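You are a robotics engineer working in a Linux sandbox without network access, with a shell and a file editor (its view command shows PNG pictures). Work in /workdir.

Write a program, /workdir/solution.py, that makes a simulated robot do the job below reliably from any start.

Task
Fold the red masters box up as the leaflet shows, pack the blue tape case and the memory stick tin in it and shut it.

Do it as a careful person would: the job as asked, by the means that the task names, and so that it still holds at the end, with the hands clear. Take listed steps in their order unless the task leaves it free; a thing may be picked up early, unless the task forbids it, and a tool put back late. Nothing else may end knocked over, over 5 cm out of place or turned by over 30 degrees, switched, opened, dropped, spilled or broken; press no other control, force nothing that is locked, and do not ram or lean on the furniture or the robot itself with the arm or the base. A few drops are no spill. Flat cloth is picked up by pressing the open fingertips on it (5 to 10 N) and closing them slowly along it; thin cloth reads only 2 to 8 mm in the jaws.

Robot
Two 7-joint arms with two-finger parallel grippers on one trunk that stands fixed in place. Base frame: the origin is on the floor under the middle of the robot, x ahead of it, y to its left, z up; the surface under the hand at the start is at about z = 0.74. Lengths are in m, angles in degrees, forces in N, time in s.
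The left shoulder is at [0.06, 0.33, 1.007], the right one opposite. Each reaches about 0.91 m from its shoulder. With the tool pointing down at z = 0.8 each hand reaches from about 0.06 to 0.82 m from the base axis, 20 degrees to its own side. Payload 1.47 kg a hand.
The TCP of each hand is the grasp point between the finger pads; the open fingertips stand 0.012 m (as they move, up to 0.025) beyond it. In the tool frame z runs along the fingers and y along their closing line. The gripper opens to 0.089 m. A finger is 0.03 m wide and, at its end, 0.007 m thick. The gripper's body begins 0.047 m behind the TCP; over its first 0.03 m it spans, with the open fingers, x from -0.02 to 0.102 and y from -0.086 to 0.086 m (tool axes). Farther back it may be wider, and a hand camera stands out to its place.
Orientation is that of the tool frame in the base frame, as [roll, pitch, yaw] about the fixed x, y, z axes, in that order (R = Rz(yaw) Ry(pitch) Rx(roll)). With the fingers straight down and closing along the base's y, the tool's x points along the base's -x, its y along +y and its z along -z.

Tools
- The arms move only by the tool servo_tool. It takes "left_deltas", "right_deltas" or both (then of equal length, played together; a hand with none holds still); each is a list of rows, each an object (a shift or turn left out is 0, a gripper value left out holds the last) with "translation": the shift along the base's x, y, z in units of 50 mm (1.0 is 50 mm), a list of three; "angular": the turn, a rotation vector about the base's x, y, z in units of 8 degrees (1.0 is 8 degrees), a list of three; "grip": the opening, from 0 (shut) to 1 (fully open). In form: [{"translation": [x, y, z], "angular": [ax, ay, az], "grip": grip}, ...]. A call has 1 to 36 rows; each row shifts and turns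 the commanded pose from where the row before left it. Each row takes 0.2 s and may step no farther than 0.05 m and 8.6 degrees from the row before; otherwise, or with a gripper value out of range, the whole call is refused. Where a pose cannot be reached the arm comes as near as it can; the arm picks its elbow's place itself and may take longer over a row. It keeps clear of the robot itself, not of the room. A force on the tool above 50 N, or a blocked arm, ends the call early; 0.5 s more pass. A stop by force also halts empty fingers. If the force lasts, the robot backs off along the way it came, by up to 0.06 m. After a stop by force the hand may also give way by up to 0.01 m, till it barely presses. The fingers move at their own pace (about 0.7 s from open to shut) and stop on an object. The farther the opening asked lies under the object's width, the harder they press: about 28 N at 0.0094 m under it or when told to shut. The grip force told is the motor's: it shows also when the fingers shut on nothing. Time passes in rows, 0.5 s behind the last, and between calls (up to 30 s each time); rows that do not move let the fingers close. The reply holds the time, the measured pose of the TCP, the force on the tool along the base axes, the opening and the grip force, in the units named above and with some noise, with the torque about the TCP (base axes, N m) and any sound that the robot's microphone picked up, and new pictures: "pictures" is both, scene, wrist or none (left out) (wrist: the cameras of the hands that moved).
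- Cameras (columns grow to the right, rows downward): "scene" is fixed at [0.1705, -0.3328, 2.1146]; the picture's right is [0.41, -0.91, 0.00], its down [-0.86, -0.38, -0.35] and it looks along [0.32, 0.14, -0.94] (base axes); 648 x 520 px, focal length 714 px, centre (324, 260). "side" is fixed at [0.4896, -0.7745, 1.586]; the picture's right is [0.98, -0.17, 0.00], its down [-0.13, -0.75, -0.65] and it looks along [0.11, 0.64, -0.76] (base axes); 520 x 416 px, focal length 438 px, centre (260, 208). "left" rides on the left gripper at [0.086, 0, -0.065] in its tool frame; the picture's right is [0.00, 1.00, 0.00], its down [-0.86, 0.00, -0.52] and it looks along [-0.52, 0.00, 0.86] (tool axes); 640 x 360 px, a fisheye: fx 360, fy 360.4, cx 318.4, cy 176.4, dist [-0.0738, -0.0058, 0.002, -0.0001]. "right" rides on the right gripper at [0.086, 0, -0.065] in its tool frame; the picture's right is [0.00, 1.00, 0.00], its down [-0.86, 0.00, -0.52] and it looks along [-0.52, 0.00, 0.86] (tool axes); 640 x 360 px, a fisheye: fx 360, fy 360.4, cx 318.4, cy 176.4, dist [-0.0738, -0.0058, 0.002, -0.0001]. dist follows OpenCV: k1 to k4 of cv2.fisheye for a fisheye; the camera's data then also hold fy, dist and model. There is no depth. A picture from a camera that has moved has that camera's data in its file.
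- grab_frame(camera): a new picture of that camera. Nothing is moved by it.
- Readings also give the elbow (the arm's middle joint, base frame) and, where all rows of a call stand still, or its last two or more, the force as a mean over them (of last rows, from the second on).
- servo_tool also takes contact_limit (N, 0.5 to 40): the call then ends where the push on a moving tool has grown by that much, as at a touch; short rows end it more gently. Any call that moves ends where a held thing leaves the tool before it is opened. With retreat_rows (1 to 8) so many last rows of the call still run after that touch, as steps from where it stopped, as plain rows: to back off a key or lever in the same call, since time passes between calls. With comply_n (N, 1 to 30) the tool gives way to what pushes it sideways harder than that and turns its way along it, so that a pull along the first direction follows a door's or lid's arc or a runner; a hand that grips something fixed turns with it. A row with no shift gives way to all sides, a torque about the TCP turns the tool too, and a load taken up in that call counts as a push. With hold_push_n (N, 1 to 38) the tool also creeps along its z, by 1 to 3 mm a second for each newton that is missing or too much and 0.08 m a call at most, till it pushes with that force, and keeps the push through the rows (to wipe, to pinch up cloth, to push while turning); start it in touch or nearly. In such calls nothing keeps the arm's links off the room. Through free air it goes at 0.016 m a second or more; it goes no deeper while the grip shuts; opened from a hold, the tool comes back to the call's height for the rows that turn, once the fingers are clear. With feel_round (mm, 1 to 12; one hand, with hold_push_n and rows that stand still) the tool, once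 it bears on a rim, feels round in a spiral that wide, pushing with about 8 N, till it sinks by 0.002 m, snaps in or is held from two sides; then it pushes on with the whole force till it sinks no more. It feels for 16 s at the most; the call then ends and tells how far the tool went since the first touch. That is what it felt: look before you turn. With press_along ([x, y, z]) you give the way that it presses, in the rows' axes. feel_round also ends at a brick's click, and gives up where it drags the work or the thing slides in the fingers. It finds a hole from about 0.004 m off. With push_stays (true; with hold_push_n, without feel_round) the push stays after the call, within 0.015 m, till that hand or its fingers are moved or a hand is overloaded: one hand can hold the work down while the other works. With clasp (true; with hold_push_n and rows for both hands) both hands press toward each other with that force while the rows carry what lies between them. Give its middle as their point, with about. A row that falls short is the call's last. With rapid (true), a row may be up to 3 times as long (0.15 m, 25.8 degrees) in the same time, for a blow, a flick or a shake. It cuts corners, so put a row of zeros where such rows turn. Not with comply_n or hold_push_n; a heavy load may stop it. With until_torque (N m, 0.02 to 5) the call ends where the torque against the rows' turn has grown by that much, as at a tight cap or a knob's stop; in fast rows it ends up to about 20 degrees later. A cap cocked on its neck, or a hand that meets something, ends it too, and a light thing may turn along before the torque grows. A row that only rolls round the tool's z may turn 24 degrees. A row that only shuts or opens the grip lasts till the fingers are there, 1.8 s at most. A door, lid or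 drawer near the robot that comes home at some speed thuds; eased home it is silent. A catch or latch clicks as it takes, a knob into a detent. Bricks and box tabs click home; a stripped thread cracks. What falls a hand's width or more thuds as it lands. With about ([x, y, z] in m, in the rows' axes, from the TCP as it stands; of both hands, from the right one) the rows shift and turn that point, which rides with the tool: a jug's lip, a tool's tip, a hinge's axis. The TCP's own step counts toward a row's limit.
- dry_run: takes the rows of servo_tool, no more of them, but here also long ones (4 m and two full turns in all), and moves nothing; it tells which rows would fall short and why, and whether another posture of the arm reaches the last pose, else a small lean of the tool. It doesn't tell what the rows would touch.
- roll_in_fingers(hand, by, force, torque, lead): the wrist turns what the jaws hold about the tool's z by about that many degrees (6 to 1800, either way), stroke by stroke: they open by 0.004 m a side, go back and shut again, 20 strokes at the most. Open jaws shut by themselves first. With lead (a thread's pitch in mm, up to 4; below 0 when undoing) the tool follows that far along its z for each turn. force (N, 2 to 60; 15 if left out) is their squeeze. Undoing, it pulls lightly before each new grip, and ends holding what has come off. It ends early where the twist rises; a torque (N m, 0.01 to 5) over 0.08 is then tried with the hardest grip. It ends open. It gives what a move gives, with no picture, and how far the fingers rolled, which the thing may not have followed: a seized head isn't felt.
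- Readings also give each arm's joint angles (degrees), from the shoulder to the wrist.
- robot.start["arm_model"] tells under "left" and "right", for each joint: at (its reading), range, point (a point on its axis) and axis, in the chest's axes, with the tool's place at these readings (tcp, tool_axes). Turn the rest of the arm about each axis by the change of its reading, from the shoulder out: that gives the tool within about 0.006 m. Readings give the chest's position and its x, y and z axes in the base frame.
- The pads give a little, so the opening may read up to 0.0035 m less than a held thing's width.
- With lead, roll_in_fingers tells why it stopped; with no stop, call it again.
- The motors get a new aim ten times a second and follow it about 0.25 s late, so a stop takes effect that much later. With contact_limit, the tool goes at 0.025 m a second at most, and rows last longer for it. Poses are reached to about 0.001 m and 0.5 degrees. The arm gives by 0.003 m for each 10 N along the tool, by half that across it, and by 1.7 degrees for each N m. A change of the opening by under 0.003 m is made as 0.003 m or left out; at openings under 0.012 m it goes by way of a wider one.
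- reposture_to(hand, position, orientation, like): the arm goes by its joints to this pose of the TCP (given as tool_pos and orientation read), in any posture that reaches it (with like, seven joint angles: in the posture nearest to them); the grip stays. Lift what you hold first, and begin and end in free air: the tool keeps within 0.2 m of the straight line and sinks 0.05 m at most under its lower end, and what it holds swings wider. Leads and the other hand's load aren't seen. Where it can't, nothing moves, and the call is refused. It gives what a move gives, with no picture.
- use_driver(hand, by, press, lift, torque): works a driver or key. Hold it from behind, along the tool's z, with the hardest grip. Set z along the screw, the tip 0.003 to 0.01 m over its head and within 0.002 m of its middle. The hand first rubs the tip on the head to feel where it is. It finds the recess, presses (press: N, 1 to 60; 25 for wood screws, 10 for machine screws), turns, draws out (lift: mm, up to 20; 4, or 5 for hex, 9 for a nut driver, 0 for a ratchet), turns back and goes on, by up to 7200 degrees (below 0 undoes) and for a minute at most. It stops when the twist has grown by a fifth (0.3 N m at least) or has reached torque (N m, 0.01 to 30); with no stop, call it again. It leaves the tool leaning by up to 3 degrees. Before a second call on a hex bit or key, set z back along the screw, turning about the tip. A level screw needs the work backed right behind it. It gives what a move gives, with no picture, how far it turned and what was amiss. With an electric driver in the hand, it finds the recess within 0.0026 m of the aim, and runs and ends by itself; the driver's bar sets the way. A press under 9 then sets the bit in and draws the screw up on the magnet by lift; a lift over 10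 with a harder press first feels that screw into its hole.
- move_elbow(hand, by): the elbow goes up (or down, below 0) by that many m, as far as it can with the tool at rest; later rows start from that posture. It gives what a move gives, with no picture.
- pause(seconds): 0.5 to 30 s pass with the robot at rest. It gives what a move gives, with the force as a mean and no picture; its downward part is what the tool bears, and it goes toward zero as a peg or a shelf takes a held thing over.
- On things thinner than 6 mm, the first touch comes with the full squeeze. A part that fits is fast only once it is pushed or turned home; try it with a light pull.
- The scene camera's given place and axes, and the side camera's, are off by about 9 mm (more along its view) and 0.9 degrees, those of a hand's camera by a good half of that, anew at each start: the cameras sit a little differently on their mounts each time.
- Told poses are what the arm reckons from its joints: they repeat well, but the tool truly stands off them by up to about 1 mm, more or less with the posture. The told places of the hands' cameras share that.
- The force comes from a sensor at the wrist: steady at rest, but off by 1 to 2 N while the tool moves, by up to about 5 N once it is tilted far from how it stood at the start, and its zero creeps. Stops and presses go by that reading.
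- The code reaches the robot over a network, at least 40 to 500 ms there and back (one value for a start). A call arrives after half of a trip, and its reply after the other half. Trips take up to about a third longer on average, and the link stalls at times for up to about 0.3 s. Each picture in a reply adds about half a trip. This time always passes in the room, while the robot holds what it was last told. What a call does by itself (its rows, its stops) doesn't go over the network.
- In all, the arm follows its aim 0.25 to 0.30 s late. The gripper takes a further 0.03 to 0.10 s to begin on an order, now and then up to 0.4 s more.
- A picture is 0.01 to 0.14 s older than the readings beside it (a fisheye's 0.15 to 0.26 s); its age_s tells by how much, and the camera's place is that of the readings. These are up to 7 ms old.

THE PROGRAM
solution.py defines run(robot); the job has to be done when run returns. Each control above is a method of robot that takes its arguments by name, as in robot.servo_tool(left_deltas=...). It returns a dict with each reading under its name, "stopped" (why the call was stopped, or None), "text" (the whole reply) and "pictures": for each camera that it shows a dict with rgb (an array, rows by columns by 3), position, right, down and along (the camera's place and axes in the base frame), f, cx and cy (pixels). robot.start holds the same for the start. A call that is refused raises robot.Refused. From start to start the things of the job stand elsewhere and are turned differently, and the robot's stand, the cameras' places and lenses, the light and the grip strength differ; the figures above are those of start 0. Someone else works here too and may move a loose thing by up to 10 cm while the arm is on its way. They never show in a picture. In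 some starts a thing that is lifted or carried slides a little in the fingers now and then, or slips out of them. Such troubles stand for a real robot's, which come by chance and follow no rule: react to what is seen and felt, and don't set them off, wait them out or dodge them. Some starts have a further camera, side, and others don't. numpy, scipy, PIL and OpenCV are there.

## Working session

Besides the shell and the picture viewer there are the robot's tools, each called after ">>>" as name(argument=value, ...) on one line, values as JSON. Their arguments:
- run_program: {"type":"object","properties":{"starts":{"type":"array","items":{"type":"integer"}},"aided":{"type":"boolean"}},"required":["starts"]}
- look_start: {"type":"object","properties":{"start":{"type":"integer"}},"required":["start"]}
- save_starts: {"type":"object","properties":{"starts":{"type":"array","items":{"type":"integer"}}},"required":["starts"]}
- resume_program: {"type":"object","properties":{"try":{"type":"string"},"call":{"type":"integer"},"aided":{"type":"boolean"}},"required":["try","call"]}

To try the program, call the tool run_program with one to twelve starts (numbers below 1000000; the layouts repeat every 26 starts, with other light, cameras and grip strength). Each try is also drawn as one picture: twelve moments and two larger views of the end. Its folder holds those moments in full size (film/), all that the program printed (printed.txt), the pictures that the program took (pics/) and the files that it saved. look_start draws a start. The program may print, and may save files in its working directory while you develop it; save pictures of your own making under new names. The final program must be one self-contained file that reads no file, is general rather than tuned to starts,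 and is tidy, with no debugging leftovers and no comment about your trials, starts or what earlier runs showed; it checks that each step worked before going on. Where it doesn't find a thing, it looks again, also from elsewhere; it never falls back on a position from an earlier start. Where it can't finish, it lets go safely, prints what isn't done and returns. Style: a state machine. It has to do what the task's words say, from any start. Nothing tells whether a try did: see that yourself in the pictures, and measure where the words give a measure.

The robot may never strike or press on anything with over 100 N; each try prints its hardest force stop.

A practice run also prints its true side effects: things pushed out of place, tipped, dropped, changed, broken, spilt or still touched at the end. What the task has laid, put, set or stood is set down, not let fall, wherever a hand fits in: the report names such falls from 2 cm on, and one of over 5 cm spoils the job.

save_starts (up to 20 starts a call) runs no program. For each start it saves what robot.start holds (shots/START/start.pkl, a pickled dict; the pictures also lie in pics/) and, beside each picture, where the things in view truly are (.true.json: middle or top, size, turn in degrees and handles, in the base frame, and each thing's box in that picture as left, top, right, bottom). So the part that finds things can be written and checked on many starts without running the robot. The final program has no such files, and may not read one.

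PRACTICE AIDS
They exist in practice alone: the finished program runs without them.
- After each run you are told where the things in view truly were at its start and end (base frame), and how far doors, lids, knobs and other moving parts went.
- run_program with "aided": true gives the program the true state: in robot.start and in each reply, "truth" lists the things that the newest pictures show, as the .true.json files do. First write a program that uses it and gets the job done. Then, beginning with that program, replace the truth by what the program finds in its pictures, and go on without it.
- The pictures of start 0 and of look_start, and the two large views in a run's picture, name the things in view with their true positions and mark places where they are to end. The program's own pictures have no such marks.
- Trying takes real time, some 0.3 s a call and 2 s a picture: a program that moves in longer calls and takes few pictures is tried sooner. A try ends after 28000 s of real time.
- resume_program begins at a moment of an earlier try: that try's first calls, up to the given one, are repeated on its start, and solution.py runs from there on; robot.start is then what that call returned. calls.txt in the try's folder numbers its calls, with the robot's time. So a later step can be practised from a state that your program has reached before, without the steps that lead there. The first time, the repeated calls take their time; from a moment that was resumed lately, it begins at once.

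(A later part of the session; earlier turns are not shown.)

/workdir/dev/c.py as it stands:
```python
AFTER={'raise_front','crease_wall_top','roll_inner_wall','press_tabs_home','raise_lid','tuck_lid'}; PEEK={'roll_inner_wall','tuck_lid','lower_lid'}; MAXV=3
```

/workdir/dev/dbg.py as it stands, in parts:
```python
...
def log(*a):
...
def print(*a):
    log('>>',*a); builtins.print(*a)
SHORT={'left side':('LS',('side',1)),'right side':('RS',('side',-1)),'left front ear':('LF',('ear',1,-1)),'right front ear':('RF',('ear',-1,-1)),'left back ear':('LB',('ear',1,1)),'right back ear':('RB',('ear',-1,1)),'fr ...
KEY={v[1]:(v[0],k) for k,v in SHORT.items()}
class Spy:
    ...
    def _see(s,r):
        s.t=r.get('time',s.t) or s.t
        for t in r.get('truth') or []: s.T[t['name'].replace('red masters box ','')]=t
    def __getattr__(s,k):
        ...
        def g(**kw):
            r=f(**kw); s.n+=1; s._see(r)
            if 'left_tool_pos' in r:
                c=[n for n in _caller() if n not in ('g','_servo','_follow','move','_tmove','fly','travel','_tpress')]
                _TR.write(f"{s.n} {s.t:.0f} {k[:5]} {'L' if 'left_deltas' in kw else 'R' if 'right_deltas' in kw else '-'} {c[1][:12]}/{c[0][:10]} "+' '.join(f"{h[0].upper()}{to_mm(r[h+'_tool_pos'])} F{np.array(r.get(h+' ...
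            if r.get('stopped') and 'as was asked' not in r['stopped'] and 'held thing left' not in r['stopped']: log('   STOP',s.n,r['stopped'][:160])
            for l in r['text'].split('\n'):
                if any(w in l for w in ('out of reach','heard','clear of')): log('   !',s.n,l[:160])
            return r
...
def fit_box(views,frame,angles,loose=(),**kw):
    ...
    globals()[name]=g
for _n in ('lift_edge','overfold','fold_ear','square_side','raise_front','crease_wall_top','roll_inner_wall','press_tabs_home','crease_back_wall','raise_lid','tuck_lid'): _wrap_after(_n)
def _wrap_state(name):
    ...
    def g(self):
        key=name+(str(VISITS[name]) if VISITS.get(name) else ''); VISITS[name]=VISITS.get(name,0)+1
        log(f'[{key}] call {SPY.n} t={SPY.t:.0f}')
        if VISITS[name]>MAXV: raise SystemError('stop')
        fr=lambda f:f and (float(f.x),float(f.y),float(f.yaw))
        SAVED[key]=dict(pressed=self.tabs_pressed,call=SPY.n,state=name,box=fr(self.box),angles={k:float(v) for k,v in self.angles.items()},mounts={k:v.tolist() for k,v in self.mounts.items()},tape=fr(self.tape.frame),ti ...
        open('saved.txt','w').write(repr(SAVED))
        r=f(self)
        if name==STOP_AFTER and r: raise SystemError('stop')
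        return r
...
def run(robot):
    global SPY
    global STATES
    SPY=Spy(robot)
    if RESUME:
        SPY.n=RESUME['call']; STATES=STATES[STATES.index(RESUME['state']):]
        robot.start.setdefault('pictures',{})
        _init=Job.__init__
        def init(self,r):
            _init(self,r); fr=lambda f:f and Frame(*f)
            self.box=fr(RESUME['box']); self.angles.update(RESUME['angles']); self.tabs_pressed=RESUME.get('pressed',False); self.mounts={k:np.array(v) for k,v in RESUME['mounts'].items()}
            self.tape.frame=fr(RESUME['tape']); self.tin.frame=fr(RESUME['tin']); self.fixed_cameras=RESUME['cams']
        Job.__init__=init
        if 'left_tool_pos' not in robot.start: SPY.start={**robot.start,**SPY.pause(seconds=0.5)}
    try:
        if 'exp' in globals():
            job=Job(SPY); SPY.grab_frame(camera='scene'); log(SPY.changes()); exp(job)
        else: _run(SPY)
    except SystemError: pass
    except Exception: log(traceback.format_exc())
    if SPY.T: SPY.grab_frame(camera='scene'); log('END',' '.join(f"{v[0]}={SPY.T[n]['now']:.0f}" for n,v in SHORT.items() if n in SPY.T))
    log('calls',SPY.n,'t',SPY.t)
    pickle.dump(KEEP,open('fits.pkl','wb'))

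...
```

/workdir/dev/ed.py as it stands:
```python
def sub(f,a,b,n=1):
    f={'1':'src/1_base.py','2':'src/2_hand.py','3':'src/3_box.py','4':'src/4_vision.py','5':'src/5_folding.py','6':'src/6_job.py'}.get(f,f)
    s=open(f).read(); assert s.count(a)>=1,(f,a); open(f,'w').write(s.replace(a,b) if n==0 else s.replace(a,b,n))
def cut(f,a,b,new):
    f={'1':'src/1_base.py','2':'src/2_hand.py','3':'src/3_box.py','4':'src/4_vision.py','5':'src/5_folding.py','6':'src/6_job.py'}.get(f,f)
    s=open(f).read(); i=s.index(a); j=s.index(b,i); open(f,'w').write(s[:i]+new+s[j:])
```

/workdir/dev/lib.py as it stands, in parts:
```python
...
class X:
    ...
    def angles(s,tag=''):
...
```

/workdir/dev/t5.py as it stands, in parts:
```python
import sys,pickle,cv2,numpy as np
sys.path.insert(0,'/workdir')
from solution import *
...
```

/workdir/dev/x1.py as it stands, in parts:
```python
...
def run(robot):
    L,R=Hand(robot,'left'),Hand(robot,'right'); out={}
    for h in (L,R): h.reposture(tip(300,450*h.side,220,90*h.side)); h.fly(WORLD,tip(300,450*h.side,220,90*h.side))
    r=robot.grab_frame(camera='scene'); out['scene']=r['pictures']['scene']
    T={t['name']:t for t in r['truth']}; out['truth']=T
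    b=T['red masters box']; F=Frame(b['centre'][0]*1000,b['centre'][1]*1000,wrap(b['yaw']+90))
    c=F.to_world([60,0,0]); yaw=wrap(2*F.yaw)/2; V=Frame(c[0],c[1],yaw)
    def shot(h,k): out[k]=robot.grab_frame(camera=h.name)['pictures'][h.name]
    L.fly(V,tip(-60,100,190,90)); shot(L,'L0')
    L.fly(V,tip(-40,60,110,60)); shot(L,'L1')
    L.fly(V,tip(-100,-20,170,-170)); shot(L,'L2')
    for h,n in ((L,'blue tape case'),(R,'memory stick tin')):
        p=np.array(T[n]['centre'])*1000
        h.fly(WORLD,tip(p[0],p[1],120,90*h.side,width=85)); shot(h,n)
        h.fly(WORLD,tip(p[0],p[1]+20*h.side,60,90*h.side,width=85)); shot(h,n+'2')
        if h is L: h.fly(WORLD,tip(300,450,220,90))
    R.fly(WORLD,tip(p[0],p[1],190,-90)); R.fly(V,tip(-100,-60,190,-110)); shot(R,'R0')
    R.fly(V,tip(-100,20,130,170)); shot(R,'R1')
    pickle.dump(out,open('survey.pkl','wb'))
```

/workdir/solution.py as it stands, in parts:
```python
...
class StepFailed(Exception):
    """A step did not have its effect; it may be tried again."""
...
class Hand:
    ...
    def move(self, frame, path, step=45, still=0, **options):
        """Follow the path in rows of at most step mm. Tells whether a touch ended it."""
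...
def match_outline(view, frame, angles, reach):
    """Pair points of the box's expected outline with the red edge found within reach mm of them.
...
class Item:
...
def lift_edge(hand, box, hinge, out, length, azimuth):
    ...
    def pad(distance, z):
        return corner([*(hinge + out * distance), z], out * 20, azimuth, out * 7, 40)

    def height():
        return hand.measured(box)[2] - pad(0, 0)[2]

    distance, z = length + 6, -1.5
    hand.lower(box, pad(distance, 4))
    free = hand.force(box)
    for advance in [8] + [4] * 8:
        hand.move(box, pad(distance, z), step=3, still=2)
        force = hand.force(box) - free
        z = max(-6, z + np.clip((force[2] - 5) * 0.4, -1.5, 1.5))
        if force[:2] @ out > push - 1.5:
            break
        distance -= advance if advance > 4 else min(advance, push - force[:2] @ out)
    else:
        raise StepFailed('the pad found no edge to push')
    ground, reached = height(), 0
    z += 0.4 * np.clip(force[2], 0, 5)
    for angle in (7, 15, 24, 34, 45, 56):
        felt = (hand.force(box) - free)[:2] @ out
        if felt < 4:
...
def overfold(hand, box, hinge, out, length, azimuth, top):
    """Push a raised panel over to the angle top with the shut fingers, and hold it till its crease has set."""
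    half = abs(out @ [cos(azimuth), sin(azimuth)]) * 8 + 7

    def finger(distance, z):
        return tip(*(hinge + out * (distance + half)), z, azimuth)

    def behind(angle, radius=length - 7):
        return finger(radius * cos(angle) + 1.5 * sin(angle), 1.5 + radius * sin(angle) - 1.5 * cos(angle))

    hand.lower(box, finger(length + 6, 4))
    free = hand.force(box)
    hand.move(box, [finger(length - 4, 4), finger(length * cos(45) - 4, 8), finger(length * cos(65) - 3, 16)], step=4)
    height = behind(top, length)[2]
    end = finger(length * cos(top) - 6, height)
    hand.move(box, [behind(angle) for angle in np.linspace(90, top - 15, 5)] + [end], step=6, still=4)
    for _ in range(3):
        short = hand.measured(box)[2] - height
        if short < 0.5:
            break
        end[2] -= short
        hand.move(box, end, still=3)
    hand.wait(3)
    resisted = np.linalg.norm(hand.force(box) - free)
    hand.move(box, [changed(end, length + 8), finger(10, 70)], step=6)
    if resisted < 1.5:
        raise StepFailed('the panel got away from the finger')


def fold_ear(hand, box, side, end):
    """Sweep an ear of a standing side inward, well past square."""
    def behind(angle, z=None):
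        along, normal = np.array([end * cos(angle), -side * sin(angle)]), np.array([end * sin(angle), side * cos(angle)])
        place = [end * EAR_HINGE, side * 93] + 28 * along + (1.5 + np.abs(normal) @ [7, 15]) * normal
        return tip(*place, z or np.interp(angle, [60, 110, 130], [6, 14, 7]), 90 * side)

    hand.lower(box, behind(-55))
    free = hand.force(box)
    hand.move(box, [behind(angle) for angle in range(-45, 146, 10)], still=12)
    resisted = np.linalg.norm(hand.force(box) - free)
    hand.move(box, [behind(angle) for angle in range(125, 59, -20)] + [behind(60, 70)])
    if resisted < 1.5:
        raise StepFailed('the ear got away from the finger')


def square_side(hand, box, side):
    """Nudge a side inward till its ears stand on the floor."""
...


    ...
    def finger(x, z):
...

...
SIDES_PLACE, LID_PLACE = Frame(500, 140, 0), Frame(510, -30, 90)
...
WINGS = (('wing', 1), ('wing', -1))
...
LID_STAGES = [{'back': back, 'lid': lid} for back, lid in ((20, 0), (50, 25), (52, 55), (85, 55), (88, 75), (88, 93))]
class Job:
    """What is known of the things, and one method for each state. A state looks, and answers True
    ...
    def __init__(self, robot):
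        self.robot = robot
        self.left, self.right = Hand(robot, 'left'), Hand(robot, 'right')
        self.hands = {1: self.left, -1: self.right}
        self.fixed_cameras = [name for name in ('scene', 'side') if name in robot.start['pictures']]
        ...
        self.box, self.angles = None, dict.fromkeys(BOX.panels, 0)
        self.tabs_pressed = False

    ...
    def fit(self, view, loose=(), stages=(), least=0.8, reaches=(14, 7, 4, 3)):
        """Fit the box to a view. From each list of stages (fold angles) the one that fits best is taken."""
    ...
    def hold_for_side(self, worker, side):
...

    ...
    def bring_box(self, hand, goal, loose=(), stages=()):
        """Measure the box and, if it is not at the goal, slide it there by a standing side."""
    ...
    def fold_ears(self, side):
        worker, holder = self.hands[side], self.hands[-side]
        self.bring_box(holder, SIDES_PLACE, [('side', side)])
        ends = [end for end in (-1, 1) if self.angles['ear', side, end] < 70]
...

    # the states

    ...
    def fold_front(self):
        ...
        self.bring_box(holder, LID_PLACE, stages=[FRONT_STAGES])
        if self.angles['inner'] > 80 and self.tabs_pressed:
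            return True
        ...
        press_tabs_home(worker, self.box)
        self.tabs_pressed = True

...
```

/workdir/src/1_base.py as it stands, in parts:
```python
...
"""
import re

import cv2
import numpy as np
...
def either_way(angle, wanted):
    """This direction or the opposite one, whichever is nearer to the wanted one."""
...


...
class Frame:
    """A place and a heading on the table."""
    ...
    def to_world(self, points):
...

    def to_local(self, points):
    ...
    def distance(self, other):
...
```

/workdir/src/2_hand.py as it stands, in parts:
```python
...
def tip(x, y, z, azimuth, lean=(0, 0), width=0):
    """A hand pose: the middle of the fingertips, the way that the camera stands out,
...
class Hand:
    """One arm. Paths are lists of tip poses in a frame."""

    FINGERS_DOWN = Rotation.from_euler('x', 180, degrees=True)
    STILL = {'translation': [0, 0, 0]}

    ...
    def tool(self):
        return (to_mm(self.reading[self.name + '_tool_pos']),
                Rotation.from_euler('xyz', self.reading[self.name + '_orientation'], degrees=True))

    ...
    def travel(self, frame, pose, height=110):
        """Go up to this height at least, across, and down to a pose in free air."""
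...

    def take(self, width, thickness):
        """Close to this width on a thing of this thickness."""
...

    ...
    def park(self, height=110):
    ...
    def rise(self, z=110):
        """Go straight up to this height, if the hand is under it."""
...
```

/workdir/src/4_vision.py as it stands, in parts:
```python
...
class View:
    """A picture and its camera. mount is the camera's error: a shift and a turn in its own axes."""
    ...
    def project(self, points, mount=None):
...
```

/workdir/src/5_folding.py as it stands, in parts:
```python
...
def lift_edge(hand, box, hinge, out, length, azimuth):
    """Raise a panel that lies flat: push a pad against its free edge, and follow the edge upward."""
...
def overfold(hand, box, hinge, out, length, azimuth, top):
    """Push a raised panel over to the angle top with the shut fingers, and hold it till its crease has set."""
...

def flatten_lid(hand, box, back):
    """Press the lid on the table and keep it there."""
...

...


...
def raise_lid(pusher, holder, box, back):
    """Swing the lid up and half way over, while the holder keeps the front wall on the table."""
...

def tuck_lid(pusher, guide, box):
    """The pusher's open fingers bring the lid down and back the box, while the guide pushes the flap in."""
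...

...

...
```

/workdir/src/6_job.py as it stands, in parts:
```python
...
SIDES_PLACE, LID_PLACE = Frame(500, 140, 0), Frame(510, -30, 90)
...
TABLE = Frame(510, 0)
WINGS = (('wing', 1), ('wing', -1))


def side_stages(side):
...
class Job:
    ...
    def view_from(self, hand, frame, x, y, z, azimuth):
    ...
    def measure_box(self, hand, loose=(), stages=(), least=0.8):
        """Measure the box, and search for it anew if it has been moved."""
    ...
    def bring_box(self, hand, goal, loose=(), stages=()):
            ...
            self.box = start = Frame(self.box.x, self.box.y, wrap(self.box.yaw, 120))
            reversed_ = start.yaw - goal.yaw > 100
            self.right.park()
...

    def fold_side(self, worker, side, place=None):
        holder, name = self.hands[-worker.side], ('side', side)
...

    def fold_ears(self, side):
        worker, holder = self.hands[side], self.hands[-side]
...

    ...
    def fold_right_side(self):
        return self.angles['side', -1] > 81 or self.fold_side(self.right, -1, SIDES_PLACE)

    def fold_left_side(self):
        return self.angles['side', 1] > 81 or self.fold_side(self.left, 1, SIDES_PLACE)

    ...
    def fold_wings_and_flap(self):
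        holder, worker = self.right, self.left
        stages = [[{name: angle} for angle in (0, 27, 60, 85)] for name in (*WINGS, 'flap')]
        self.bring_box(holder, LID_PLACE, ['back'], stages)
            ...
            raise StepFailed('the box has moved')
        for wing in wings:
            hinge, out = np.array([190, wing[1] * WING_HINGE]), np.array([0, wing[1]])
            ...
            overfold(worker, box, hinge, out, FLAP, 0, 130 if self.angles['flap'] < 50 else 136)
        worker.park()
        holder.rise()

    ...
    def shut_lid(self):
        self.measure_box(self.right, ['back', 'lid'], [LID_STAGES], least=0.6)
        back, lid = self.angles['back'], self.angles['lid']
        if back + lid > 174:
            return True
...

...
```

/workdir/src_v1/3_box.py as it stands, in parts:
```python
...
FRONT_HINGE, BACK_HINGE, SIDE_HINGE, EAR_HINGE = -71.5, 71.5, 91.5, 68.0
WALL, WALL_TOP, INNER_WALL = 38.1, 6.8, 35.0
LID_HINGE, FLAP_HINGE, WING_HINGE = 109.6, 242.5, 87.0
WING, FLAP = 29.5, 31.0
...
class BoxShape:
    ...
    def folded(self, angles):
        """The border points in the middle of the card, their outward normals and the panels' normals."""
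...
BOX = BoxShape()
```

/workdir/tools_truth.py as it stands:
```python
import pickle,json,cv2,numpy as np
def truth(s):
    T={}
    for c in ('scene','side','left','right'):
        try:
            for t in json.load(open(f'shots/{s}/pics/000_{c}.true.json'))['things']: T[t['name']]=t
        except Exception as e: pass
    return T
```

```bash
cd /workdir; python3 - <<'E'
import sys; sys.path.insert(0,'dev')
from ed import *
sub('6',"reversed_ = start.yaw - goal.yaw > 100","reversed_ = bool(start.yaw - goal.yaw > 100)")
E
cat > dev/mock.py <<'E'
# kinematic stand-in to catch code errors: python3 dev/mock.py START [trouble...]
import sys,pickle,importlib.util,numpy as np,cv2
from scipy.spatial.transform import Rotation as R
sys.path.insert(0,'/workdir'); import solution as S
from tools_truth import truth
n=int(sys.argv[1]); TROUBLE=set(sys.argv[2:]); T=truth(n); st=pickle.load(open(f'/workdir/shots/{n}/start.pkl','rb'))
fr=lambda t,o=0:S.Frame(t['centre'][0]*1000,t['centre'][1]*1000,t['yaw']+o)
W=dict(box=fr(T['red masters box'],90),tape=fr(T['blue tape case']),tin=fr(T['memory stick tin'])); A={}
SIZE=dict(tape=(80,57,16),tin=(94,44,17))
def callers():
    f=sys._getframe(1); o={}
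    while f: o.setdefault(f.f_code.co_name,f); f=f.f_back
    return o
class Robot:
    class Refused(Exception): pass
    def __init__(s):
        s.start=st; s.n=0
        s.p={h:np.array(st[h+'_tool_pos']) for h in('left','right')}; s.r={h:R.from_euler('xyz',st[h+'_orientation'],degrees=True) for h in s.p}; s.w={h:.0888 for h in s.p}; s.held={}
    def read(s,stopped=None):
        s.n+=1; d=dict(stopped=stopped,text='heard: click, click' if 'press_tabs_home' in callers() else '')
        for h in s.p: d.update({h+'_tool_pos':list(s.p[h]),h+'_orientation':list(s.r[h].as_euler('xyz',degrees=True)),h+'_opening':s.w[h],h+'_wrist_force':[0,0,0]})
        return d
    def frame(s,h):
        x=s.r[h].apply([1,0,0]); return S.Frame(*s.p[h][:2]*1000,np.degrees(np.arctan2(x[1],x[0])))
    def servo_tool(s,left_deltas=None,right_deltas=None,**k):
        h='left' if left_deltas else 'right'; rows=left_deltas or right_deltas; assert len(rows)<=36; c=callers()
        for r in rows:
            assert np.linalg.norm(r['translation'])<=1.0001 and np.linalg.norm(r.get('angular',0))<=1.075
            s.p[h]=s.p[h]+np.array(r['translation'])*.05; s.r[h]=R.from_rotvec(np.radians(np.array(r.get('angular',[0,0,0]))*8))*s.r[h]
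            if 'grip' in r: s.w[h]=r['grip']*.0889; s.held.pop(h,None)
            d=np.linalg.norm(s.p[h][:2]-s.r[h].apply([0,0,.17])[:2]-[.06,.33 if h=='left' else -.33])
            if d>.70 and not s.__dict__.get('far')==s.n: s.far=s.n; print('   far',h,round(d,3),list(c)[2:8])
        F=s.frame(h)
        if 'take' in c:
            name='box' if 'pinch' in c else min(SIZE,key=lambda i:W[i].distance(F))
            s.w[h]=c['take'].f_locals['thickness']/1000; s.held[h]=(name,F.to_local(W[name].origin),W[name].yaw-F.yaw)
        elif h in s.held and 'crease_back_wall' not in c:
            name,o,y=s.held[h]; W[name]=S.Frame(*F.to_world(o)[:2],F.yaw+y)
            if 'slip' in TROUBLE and 'pack' in c and len(rows)>8:
                TROUBLE.discard('slip'); W[name]=S.Frame(*W['box'].to_world([200,-160,0])[:2],10); s.held.pop(h); s.w[h]-=.006
                return s.read('stopped in row 5: a held thing left the tool')
        return s.read()
    def pause(s,seconds): return s.read()
    def reposture_to(s,hand,position,orientation,like):
        s.p[hand]=np.array(position); s.r[hand]=R.from_euler('xyz',orientation,degrees=True); return s.read()
    def grab_frame(s,camera):
        p=dict(st['pictures'][camera])
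        if camera in s.p:
            r=s.r[camera]; p.update(position=s.p[camera]+r.apply([.086,0,-.065]),right=r.apply([0,1,0]),down=r.apply([-.856,0,-.517]),along=r.apply([-.517,0,.856]))
        v=S.View(p,np.zeros(6)); im=np.full(v.rgb.shape,130,np.uint8); poly=lambda q,c:cv2.fillPoly(im,[np.round(v.project(q)*8).astype(np.int32)],c,cv2.LINE_AA,3)
        pts,_,faces=S.BOX.folded(A)
        for rows in S.BOX.rows.values():
            for o in(-1.2,1.2): poly(W['box'].to_world(pts[rows]+faces[rows]*o),(180,45,45))
        for i,(l,w,z) in SIZE.items():
            q=lambda l,w:W[i].to_world([(l/2,w/2,z),(l/2,-w/2,z),(-l/2,-w/2,z),(-l/2,w/2,z)])
            if A.get('lid',0)<80: poly(q(l,w),(30,60,170) if i=='tape' else (60,60,60)); poly(q(l-12,w-12),(235,235,235))
        p['rgb']=im; return dict(s.read(),pictures={camera:p})
def force(self,frame):
    c=callers(); f=sys._getframe(1); L=f.f_locals
    if 'free' not in L: return np.zeros(3)
    return np.array([*L['out']*15,5.]) if 'lift_edge' in c else np.array([-8.,0,0])
S.Hand.force=force
def after(name,effect):
    f=getattr(S,name)
    def g(*a):
        f(*a)
        if name in TROUBLE: TROUBLE.discard(name); return
        effect(*a)
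    setattr(S,name,g)
def panel(hinge,out): return 'flap' if out[0] else ('wing' if hinge[0] else 'side',int(out[1]))
def over(h,b,hinge,out,l,az,top):
    k=panel(hinge,out); A[k]=dict(s=87,w=90,f=70)[k[0][0]]
    if k[0]=='side': A.update({('ear',k[1],e):-14 for e in(1,-1)})
after('lift_edge',lambda h,b,hinge,out,*a:A.update({panel(hinge,out):27})); after('overfold',over)
after('fold_ear',lambda h,b,s,e:A.update({('ear',s,e):82})); after('raise_front',lambda *a:A.update(front=44))
after('crease_wall_top',lambda *a:A.update({'front':52,'wall top':56})); after('roll_inner_wall',lambda *a:A.update({'front':89,'wall top':82,'inner':97}))
after('crease_back_wall',lambda *a:A.update(back=21)); after('raise_lid',lambda *a:A.update(back=52,lid=30)); after('tuck_lid',lambda *a:A.update(back=88,lid=93))
for name in S.STATES:
    def g(self,f=getattr(S.Job,name),name=name):
        print(name,self.robot.n,end='; ',flush=True)
        if 'move_'+name in TROUBLE: TROUBLE.discard('move_'+name); b=W['box']; W['box']=S.Frame(b.x+40,b.y+70,b.yaw+10)
        return f(self)
    setattr(S.Job,name,g)
S.run(Robot()); print({k:(round(f.x),round(f.y),round(f.yaw)) for k,f in W.items()})
E
./B; time python3 dev/mock.py 10 2>&1 | tail -20; python3 dev/mock.py 5 slip overfold raise_front tuck_lid move_fold_left_ears move_pack_tape 2>&1 | tail -20
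```

```text
survey 0; clear_tape_away 22; clear_tape_away 34; clear_tin_away 36; fold_first_side 41; fold_first_side 66; fold_right_side 73; fold_left_side 73; fold_left_side 112; fold_right_ears 119; fold_right_ears 143; fold_left_ears 150; fold_left_ears 174; fold_front 181; fold_front 237; fold_back_wall 244; fold_back_wall 254; fold_wings_and_flap 256; fold_wings_and_flap: the box has moved
fold_wings_and_flap 270; fold_wings_and_flap: the box has moved
fold_wings_and_flap 284; fold_wings_and_flap: the box has moved
fold_wings_and_flap 298; fold_wings_and_flap: the box has moved
fold_wings_and_flap 312; fold_wings_and_flap: the box has moved
fold_wings_and_flap 326; fold_wings_and_flap: the box has moved
Not done: fold wings and flap, pack tape, pack tin, shut lid
{'box': (510, -29, 90), 'tape': (521, 440, -180), 'tin': (541, -359, -83)}
survey 0; clear_tape_away 22; clear_tape_away 34; clear_tin_away 36; clear_tin_away 50; fold_first_side 52; fold_first_side 76; fold_first_side 95; fold_right_side 102; fold_right_side 135; fold_left_side 142; fold_right_ears 142; fold_right_ears 162; fold_left_ears 169; fold_left_ears 213; fold_front 220; fold_front: the front wall has not risen
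fold_front 254; fold_front 299; fold_back_wall 306; fold_back_wall 316; fold_wings_and_flap 318; fold_wings_and_flap: the box has moved
fold_wings_and_flap 332; fold_wings_and_flap: the box has moved
fold_wings_and_flap 346; fold_wings_and_flap: the box has moved
fold_wings_and_flap 360; fold_wings_and_flap: the box has moved
fold_wings_and_flap 374; fold_wings_and_flap: the box has moved
fold_wings_and_flap 388; fold_wings_and_flap: the box has moved
Not done: fold wings and flap, pack tape, pack tin, shut lid
{'box': (510, -29, 90), 'tape': (520, 440, -180), 'tin': (500, -331, -90)}
real	0m9.934s
user	0m9.958s
sys	0m0.095s
```

```bash
cd /workdir; python3 - <<'E'
import sys; sys.path.insert(0,'dev')
from ed import *
sub('dev/mock.py',"for name in S.STATES:\n","after('flatten_lid',lambda *a:A.update(floor=A['back']))\nfor name in S.STATES:\n")
sub('dev/mock.py',"        print(name,self.robot.n,end='; ',flush=True)\n","        print(name[-9:],self.robot.n,end='; ',flush=True); A['floor']=0\n")
E
python3 dev/mock.py 5 slip overfold raise_front tuck_lid move_fold_left_ears move_pack_tape 2>&1 | tail -20; ./B dev/dbg.py dev/c.py; cp solution.py /tmp/s.py;  ./R 072 fold_right_side
```

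```text
survey 0; tape_away 22; tape_away 34; _tin_away 36; _tin_away 50; irst_side 52; irst_side 76; irst_side 95; ight_side 102; ight_side 135; left_side 142; ight_ears 142; ight_ears 162; left_ears 169; left_ears 213; old_front 220; fold_front: the front wall has not risen
old_front 254; old_front 299; back_wall 306; back_wall 316; _and_flap 318; _and_flap 383; _and_flap 412; _and_flap 433; _and_flap 454; _and_flap 475; Not done: fold wings and flap, pack tape, pack tin, shut lid
{'box': (510, -29, 90), 'tape': (520, 440, -180), 'tin': (500, -331, -90)}
072_start13 call 115 calls.txt has 124
```

>>> resume_program(try="072_start13", call=115, aided=true)

```text
start 13: the program ran to its end; ended at 560 s after 107 calls; force stops 0; side effects: none; picture: runs/073_start13/film.png
truly, at the start (base frame, m): red masters box middle [0.518, 0.163, 0.741], turned -70.0 degrees; blue tape case middle [0.427, 0.361, 0.748], turned -92.0 degrees; red masters box inside top [0.519, 0.164, 0.743], turned -70.0 degrees; memory stick tin middle [0.498, -0.091, 0.748], turned -7.0 degrees; red masters box left front ear middle [0.394, 0.235, 0.741], turned to 0.0 degrees (shut 90.0, open 0.0); red masters box right front ear middle [0.47, 0.028, 0.741], turned to 0.0 degrees (shut 90.0, open 0.0); red masters box left side middle [0.48, 0.267, 0.741], turned to 0.0 degrees (shut 90.0, open 0.0); red masters box front wall middle [0.433, 0.132, 0.741], turned to -0.0 degrees (shut 90.0, open 0.0); red masters box wall top middle [0.412, 0.124, 0.741], turned to 0.0 degrees (shut 90.0, open 0.0); red masters box inner wall middle [0.391, 0.117, 0.741], turned to 0.0 degrees (shut 90.0, open 0.0); red masters box left back ear middle [0.564, 0.298, 0.741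], turned to 0.0 degrees (shut 90.0, open 0.0); red masters box right side middle [0.556, 0.059, 0.741], turned to 0.0 degrees (shut 90.0, open 0.0); red masters box back wall middle [0.603, 0.195, 0.741], turned to 0.0 degrees (shut 90.0, open 0.0); red masters box left lid wing middle [0.651, 0.32, 0.741], turned to 0.0 degrees (shut 90.0, open 0.0); red masters box right back ear middle [0.64, 0.091, 0.741], turned to 0.0 degrees (shut 90.0, open 0.0)
truly, at the end (base frame, m): red masters box middle [0.502, 0.144, 0.742], turned -90.0 degrees; blue tape case middle [0.52, 0.44, 0.748], turned 180.0 degrees; red masters box inside top [0.504, 0.144, 0.743], turned -90.0 degrees; memory stick tin middle [0.5, -0.325, 0.748], turned -90.0 degrees; red masters box left front ear middle [0.411, 0.241, 0.76], turned to -12.8 degrees (shut 90.0, open 0.0); red masters box left side middle [0.502, 0.236, 0.761], turned to 86.4 degrees (shut 90.0, open 0.0); red masters box inner wall middle [0.367, 0.143, 0.742], turned to -0.0 degrees (shut 90.0, open 0.0); red masters box wall top middle [0.389, 0.143, 0.742], turned to -0.0 degrees (shut 90.0, open 0.0); red masters box front wall middle [0.411, 0.143, 0.742], turned to 0.0 degrees (shut 90.0, open 0.0); red masters box left back ear middle [0.591, 0.241, 0.76], turned to -12.8 degrees (shut 90.0, open 0.0)
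truly, parts that move: red masters box left front ear turns from 90 (shut) to 0 (open) degrees: 0 at the start, -27.9 to 0 on the way, -12.8 at the end; red masters box right front ear turns from 90 (shut) to 0 (open) degrees: 0 at the start, -36.2 to 147.5 on the way, 85 at the end; red masters box left side turns from 90 (shut) to 0 (open) degrees: 0 at the start, 0 to 146.3 on the way, 86.4 at the end; red masters box front wall turns from 90 (shut) to 0 (open) degrees: -0 at the start, -0 to 0.1 on the way, 0 at the end; red masters box wall top turns from 90 (shut) to 0 (open) degrees: 0 at the start, 0 to 0 on the way, -0 at the end; red masters box inner wall turns from 90 (shut) to 0 (open) degrees: 0 at the start, 0 to 0 on the way, -0 at the end; red masters box left back ear turns from 90 (shut) to 0 (open) degrees: 0 at the start, -27.9 to 0.1 on the way, -12.8 at the end; red masters box right side turns from 90 (shut) to 0 (open) degrees: 0 at the start, 0 to 148.3 on the way, 81.9 at the end
fold_right_ears: the ear got away from the finger
fold_right_ears: the ear got away from the finger
fold_right_ears: the ear got away from the finger
```

```bash
cd /workdir; ./L 190
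```

```text
/workdir/runs/073_start13
[fold_right_side] call 115 t=269
  fit measure 120 err [ 0.3 -0.8] 0.1 100/96/96/92 RS~0 | LS=86 LF=-13 LB=-13
  fit measure 127 err [0.4 0.1] 0.6 100/96/96/92 RS~-0 | 
  fit hold_bo 133 err [-0.1  0.2] 0.6 76 | 
[fold_right_side1] call 157 t=381
  fit measure 165 err [ 0.5 -0.3] 1.0 73/74/76/99 RS~88 | RS=87 RF=-17 RB=-17
[fold_left_side] call 165 t=400
[fold_right_ears] call 165 t=400
  fit measure 167 err [ 0.8 -0.1] 1.0 99 RS~87 | 
  fit hold_bo 173 err [0.9 0.1] 0.8 76 | 
>> fold_right_ears: the ear got away from the finger
[fold_right_ears1] call 183 t=449
  fit measure 186 err [-0.1 -0.1] 0.8 91 RS~83 | RS=83 RF=82
  fit hold_bo 192 err [-0.1 -0.1] 0.6 70 | 
>> fold_right_ears: the ear got away from the finger
[fold_right_ears2] call 202 t=504
  fit measure 205 err [ 0.6 -0.4] 0.8 89 RS~82 | RF=84
  fit hold_bo 211 err [0.3 0.4] 0.6 67 | 
>> fold_right_ears: the ear got away from the finger
[fold_right_ears3] call 221 t=560
END LS=86 RS=82 LF=-13 RF=85 LB=-13 RB=-17 FW=0 WT=-0 IW=-0 BW=0 LID=-0 LW=0 RW=0
calls 222 t 559.6
```

```bash
cd /workdir; grep -E "fold_ear|overfold" runs/073_start13/trace.txt | head -16 | sed 's/ J\[.*//; s/L\[.* R\[/R[/; s/  */ /g; s/servo //' | cut -c1-150
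```

```text
149 360 R overfold/lower R[502.4 -11.5 79.3] F[ 0.2 -0.5 0.1] w0.0
150 363 R overfold/lower R[502.8 -10.7 27.9] F[ 0.2 -0.5 0. ] w0.0
151 366 R fold_side/overfold R[504.4 15.1 42.1] F[-0.4 -7.7 3.6] w0.0
152 370 R fold_side/overfold R[505.7 64.7 49.3] F[ -0.8 -11.7 5.2] w0.0
153 371 R fold_side/overfold R[505.8 66. 48.2] F[-0.1 -9.4 6.6] w0.0
154 373 R fold_side/overfold R[505.8 66.3 47.9] F[ 0.6 -8.5 5.7] w0.0
155 374 R fold_side/overfold R[505.9 66.6 47.3] F[-0.3 -8.7 7.3] w0.0
156 378 pause - overfold/wait R[505.9 67. 46.8] F[ 0.4 -7.9 6.4] w0.0
157 381 R fold_side/overfold R[503.2 22.3 94.7] F[ 0.1 -0.9 0.3] w0.0
174 424 R fold_ear/lower R[433.3 15.7 80.1] F[-0.1 -0.3 -0.1] w0.0
175 427 R fold_ear/lower R[434.2 15.6 30. ] F[-0.3 -0.6 0.3] w0.0
176 434 R fold_ears/fold_ear R[448.4 79.4 31.3] F[-0.7 0.2 0.5] w0.0
177 436 R fold_ears/fold_ear R[409.3 65.2 94.4] F[-0.5 -0.3 0.3] w0.0
193 479 R fold_ear/lower R[433.5 17. 78.5] F[-0.2 -0.4 0.3] w0.0
194 482 R fold_ear/lower R[432.6 17.1 30.8] F[-0.5 -0.6 0.8] w0.0
195 489 R fold_ears/fold_ear R[447.8 80.3 32.2] F[-0.7 0.1 0.8] w0.0
```

```bash
cd /workdir; python3 - <<'E'
import sys; sys.path.insert(0,'dev')
from ed import *
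sub('5','''    free = hand.force(box)
    hand.move(box, [behind(angle) for angle in range(-45, 146, 10)], still=12)
    resisted = np.linalg.norm(hand.force(box) - free)
    hand.move(box, [behind(angle) for angle in range(125, 59, -20)] + [behind(60, 70)])
    if resisted < 1.5:
        raise StepFailed('the ear got away from the finger')
''','''    hand.move(box, [behind(angle) for angle in range(-45, 146, 10)], still=12)
    hand.move(box, [behind(angle) for angle in range(125, 59, -20)] + [behind(60, 70)])
''')
sub('5','''    free = hand.force(box)
    hand.move(box, [finger(length - 4, 4)''','''    hand.move(box, [finger(length - 4, 4)''')
sub('5',"    resisted = np.linalg.norm(hand.force(box) - free)\n","")
sub('5','''    if resisted < 1.5:
        raise StepFailed('the panel got away from the finger')
''','')
cut('6',"        self.bring_box(holder, SIDES_PLACE, [('side', side)])","    # the states",'''        ears = [('ear', side, end) for end in (-1, 1)]
        self.bring_box(holder, SIDES_PLACE, [('side', side)], [[{ear: -15}, {ear: 83}] for ear in ears])
        ears = [ear for ear in ears if self.angles[ear] < 70]
        if not ears and ('side', side) in self.pressed:
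            return True
        self.hold_for_side(worker, side)
        for ear in ears:
            fold_ear(worker, self.box, *ear[1:])
            self.angles[ear] = 83
        square_side(worker, self.box, side)
        self.pressed.add(('side', side))

''')
sub('6',"self.tabs_pressed = False","self.pressed = set()")
sub('6',"and self.tabs_pressed:","and 'tabs' in self.pressed:")
sub('6',"self.tabs_pressed = True","self.pressed.add('tabs')")
sub('dev/dbg.py',"pressed=self.tabs_pressed,","pressed=list(self.pressed),")
sub('dev/dbg.py',"self.tabs_pressed=RESUME.get('pressed',False)","self.pressed=set(RESUME.get('pressed') or [])")
E
./B; cat > dev/t6.py <<'E'
import sys,pickle,glob,cv2,numpy as np
sys.path.insert(0,'/workdir')
from solution import *
for d in sorted(glob.glob('runs/06[4-9]*/fits.pkl')):
    for k in pickle.load(open(d,'rb')):
        t=lambda n:round(k['truth'].get(n,{}).get('now',-99))
        if 'flap' in (k['loose'] or {}) or 'lid' in (k['loose'] or {}):
            v=View(*k['views'][0]); j=Job.__new__(Job); j.box=Frame(*k['frame']); j.angles={**dict.fromkeys(BOX.panels,0),**k['angles']}
            if 'flap' in k['loose']:
                j.angles.update({n:0 for n in (*WINGS,'flap')}); L=['back',*WINGS,'flap']; st=[[{name: angle} for angle in (0, 27, 60, 85)] for name in (*WINGS, 'flap')]
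            else: L=['back','lid']; st=[LID_STAGES]
            sh=[round(fit_box([v],j.box,{**j.angles,**o},L)[3]*100) for o in st[-1]]
            j.fit(v,L,st,0); print(d[5:8],k['n'],k['who'][1:3],sh,[round(j.angles[n]) for n in L],'true',[t(n) for n in ('back wall','lid','left lid wing','right lid wing','lid flap')])
            cv2.imwrite(f"v/lid_{d[5:8]}_{k['n']}.png",v.rgb[...,::-1])
E
python3 dev/t6.py
```

```text
064 332 ['measure_box', 'fold_back_wall'] [98, 96, 69, 83, 19, 51] [23, -5] true [20, 0, 0, 0, 0]
064 416 ['measure_box', 'fold_wings_and_flap'] [69, 69, 69, 69] [20, 91, 90, 0] true [20, 0, 92, 90, 59]
064 466 ['measure_box', 'shut_lid'] [67, 89, 90, 75, 77, 76] [50, 54] true [81, 52, 92, 90, -4]
065 429 ['measure_box', 'fold_wings_and_flap'] [68, 68, 68, 68] [21, 90, 87, 0] true [20, 0, 91, 88, 58]
067 426 ['exp', 'run'] [97, 97, 70, 76, 82, 80] [20, 0] true [20, 0, 91, 88, 70]
067 428 ['exp', 'run'] [14, 13, 46, 44] [21, 91, 88, 70] true [20, 0, 91, 88, 70]
068 426 ['exp', 'run'] [96, 95, 68, 73, 77, 78] [20, 0] true [20, 0, 91, 88, 70]
068 428 ['exp', 'run'] [34, 59, 69, 70] [21, 91, 88, 70] true [20, 0, 91, 88, 70]
069 491 ['measure_box', 'shut_lid'] [45, 48, 50, 64, 73, 71] [88, 88] true [87, 96, 91, 88, 83][ WARN:0@0.783] global loadsave.cpp:1063 imwrite_ Unsupported depth image for selected encoder is fallbacked to CV_8U.
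```

```bash
cd /workdir; cat > dev/t7.py <<'E'
import sys,pickle,glob,cv2,numpy as np
sys.path.insert(0,'/workdir')
from solution import *
def overlay(v,frame,angles,sc=2):
    im=cv2.resize(v.rgb[...,::-1].astype(np.uint8),None,fx=sc,fy=sc,interpolation=cv2.INTER_CUBIC)
    px=v.project(frame.to_world(BOX.folded(angles)[0]))
    for p in px: cv2.circle(im,tuple(np.round(p*sc+(sc-1)/2).astype(int)),1,(0,255,255),-1)
    m=match_outline(v,frame,angles,3)
    for p in m[2]: cv2.circle(im,tuple(np.round(p*sc+(sc-1)/2).astype(int)),2,(0,255,0),-1)
    return im
if __name__=='__main__':
    k=[k for k in pickle.load(open(glob.glob('runs/069*/fits.pkl')[0],'rb')) if k['n']==491][0]
    v=View(*k['views'][0]); a={**dict.fromkeys(BOX.panels,0),**k['angles'],'back':87,'lid':96,'flap':83}
    f=fit_box([v],Frame(*k['frame']),a)[0]
    raw=cv2.resize(v.rgb[...,::-1].astype(np.uint8),None,fx=2,fy=2,interpolation=cv2.INTER_CUBIC)
    cv2.imwrite('v/m.png',np.hstack([raw[180:,300:980],overlay(v,f,a)[180:,300:980]]))
E
python3 dev/t7.py; python3 - <<'E'
import sys; sys.path.insert(0,'dev')
from ed import *
sub('dev/mock.py',"A['floor']=0\n","A['floor']=0\n        if 'v' in TROUBLE: print({k:round(v) for k,v in self.angles.items() if k in ('flap','back') or k[0]=='wing'})\n")
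E
python3 dev/mock.py 5 v | tail -5
```

```text
_and_flap 371; {'back': 21, 'flap': 64, ('wing', 1): 85, ('wing', -1): 85}
_and_flap 400; {'back': 21, 'flap': 64, ('wing', 1): 85, ('wing', -1): 85}
_and_flap 421; {'back': 21, 'flap': 64, ('wing', 1): 85, ('wing', -1): 85}
Not done: fold wings and flap, pack tape, pack tin, shut lid
{'box': (510, -29, 90), 'tape': (520, 440, -180), 'tin': (500, -331, -90)}
```

View /workdir/v/m.png

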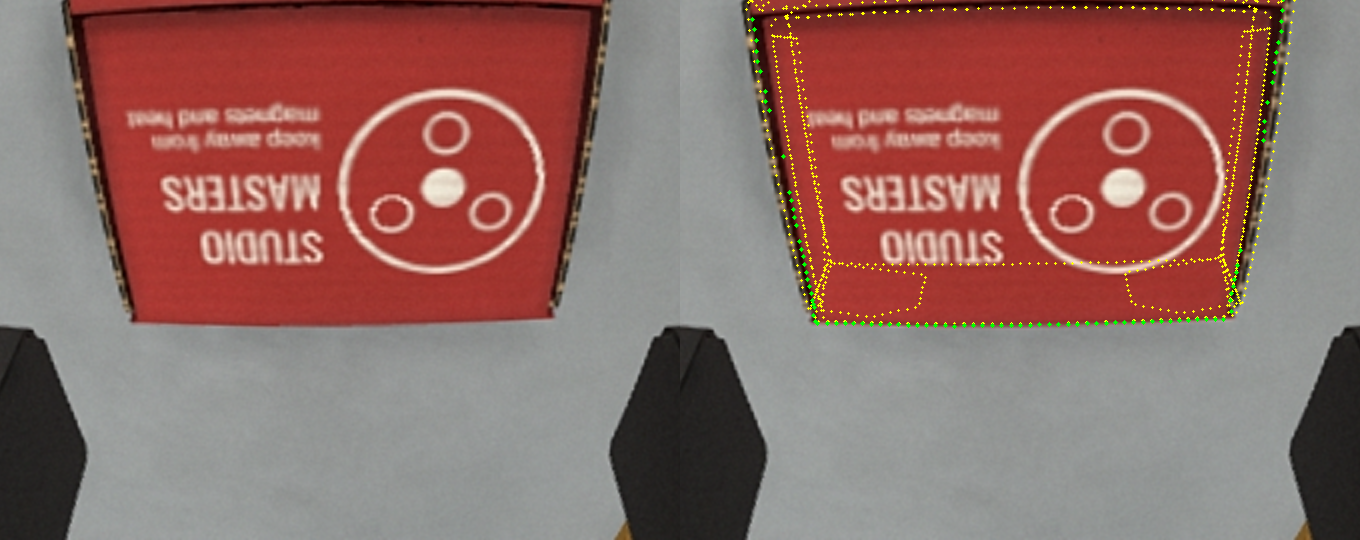

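```bash
cd /workdir; python3 - <<'E'
import sys; sys.path.insert(0,'dev')
from ed import *
sub('6',"WINGS = (('wing', 1), ('wing', -1))\n",'''LID_PANELS = (('wing', 1), ('wing', -1), 'flap')

Fold = namedtuple('Fold', 'hinge out length top least')
FOLDS = {'flap': Fold(np.array([FLAP_HINGE, 0]), np.array([1, 0]), FLAP, 130, 62),
         **{('wing', s): Fold(np.array([190, s * WING_HINGE]), np.array([0, s]), WING, 160, 85) for s in (1, -1)},
         **{('side', s): Fold(np.array([0, s * SIDE_HINGE]), np.array([0, s]), WALL, 148, 81) for s in (1, -1)}}
''')
sub('1',"import re\n","import re\nfrom collections import namedtuple\n")
cut('6',"    def fold_side(self, worker","    def fold_ears",'''    def is_folded(self, name):
        """Card springs back. A panel that falls just short is folded once more, and may then stay a little short."""
        return self.angles[name] > FOLDS[name].least - 5 * (name in self.pressed)

    def fold_panel(self, hand, box, name, lifting_azimuth, pushing_azimuth):
        hinge, out, length, top, least = FOLDS[name]
        if self.angles[name] < 17:
            lift_edge(hand, box, hinge, out, length, lifting_azimuth)
        elif self.angles[name] > least - 12:
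            self.pressed.add(name)
            top += 6
        overfold(hand, box, hinge, out, length, pushing_azimuth, top)

    def fold_side(self, worker, side, place=None):
        holder, name = self.hands[-worker.side], ('side', side)
        if place:
            self.bring_box(holder, place, [name], [side_stages(side)])
        else:
            self.measure_box(holder, [name], [side_stages(side)])
        if self.is_folded(name):
            return True
        self.hold_for_side(worker, side)
        self.fold_panel(worker, self.box, name, either_way(self.box.yaw, 0) - self.box.yaw, 90 * side)

''')
sub('6',"('side', side) in self.pressed","('ears', side) in self.pressed")
sub('6',"self.pressed.add(('side', side))","self.pressed.add(('ears', side))")
sub('6',"self.angles['side', -1] > 81 or","self.is_folded(('side', -1)) or")
sub('6',"self.angles['side', 1] > 81 or","self.is_folded(('side', 1)) or")
cut('6',"        stages = [[{name: angle} for angle in (0, 27, 60, 85)]","        flatten_lid(",'''        stages = [[{name: angle} for angle in (0, 27, 60, 85)] for name in LID_PANELS]
        self.bring_box(holder, LID_PLACE, ['back'], stages)
        self.fit(self.view_from(holder, self.box, 185, 0, 190, 180), ['back', *LID_PANELS], stages)
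        panels = [name for name in LID_PANELS if not self.is_folded(name)]
        if not panels:
            return True
''')
cut('6',"        for wing in wings:","        worker.park()\n        holder.rise()",'''        for name in panels:
            beyond_lid = tip(300, FOLDS[name].out[1] * 110, 70, 0)
            worker.travel(box, beyond_lid, 70)
            self.fold_panel(worker, box, name, -90 if name == 'flap' else 0, 0)
            worker.travel(box, beyond_lid, 70)
''')
cut('6',"        back, lid = self.angles['back'], self.angles['lid']\n","        tuck_lid(",'''        if self.angles['back'] + self.angles['lid'] > 150:
            self.right.park()
            self.fit(self.view_from(self.left, self.box, 0, 60, 130, 90), ['back', 'lid'], [LID_STAGES[-2:]], 0.5)
        if self.angles['back'] + self.angles['lid'] > 174:
            return True
        raise_lid(self.left, self.right, self.box, self.angles['back'])
''')
sub('dev/mock.py',"dict(s=87,w=90,f=70)","dict(s=87,w=90,f=73)")
E
./B; python3 dev/mock.py 5 slip overfold raise_front tuck_lid move_fold_left_ears move_pack_tape 2>&1 | tail -20; ./R 073 fold_right_ears1
```

```text
survey 0; tape_away 22; tape_away 34; _tin_away 36; _tin_away 50; irst_side 52; irst_side 76; irst_side 95; ight_side 102; ight_side 135; left_side 142; ight_ears 142; ight_ears 162; left_ears 169; left_ears 213; old_front 220; fold_front: the front wall has not risen
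old_front 254; old_front 299; back_wall 306; back_wall 316; _and_flap 318; _and_flap 385; _and_flap 414; pack_tape 418; pack_tape: the left hand does not hold its load
pack_tape 450; pack_tape 468; pack_tin 474; pack_tin 487; shut_lid 491; shut_lid 509; shut_lid 529; The box is folded, packed and shut.
{'box': (510, -31, 90), 'tape': (474, -21, 90), 'tin': (550, -23, -90)}
073_start13 call 183 calls.txt has 222
```

```bash
cd /workdir; ./B dev/dbg.py dev/c.py; cat > S <<'E'
#!/bin/bash
# ./S run [pattern] : short summary of each start of a batch
for d in $(ls -d /workdir/runs/$1_* | sort -V); do echo "== $(basename $d)"; grep -E "${2:-^>>|STOP|Trace|Error|END|calls|[0-9]\] call|after (press|tuck)}" $d/log.txt | grep -vE "^\[[a-z_]*1\]" | cut -c1-${3:-170}; done
E
chmod +x S
```

```text
(no output)
```

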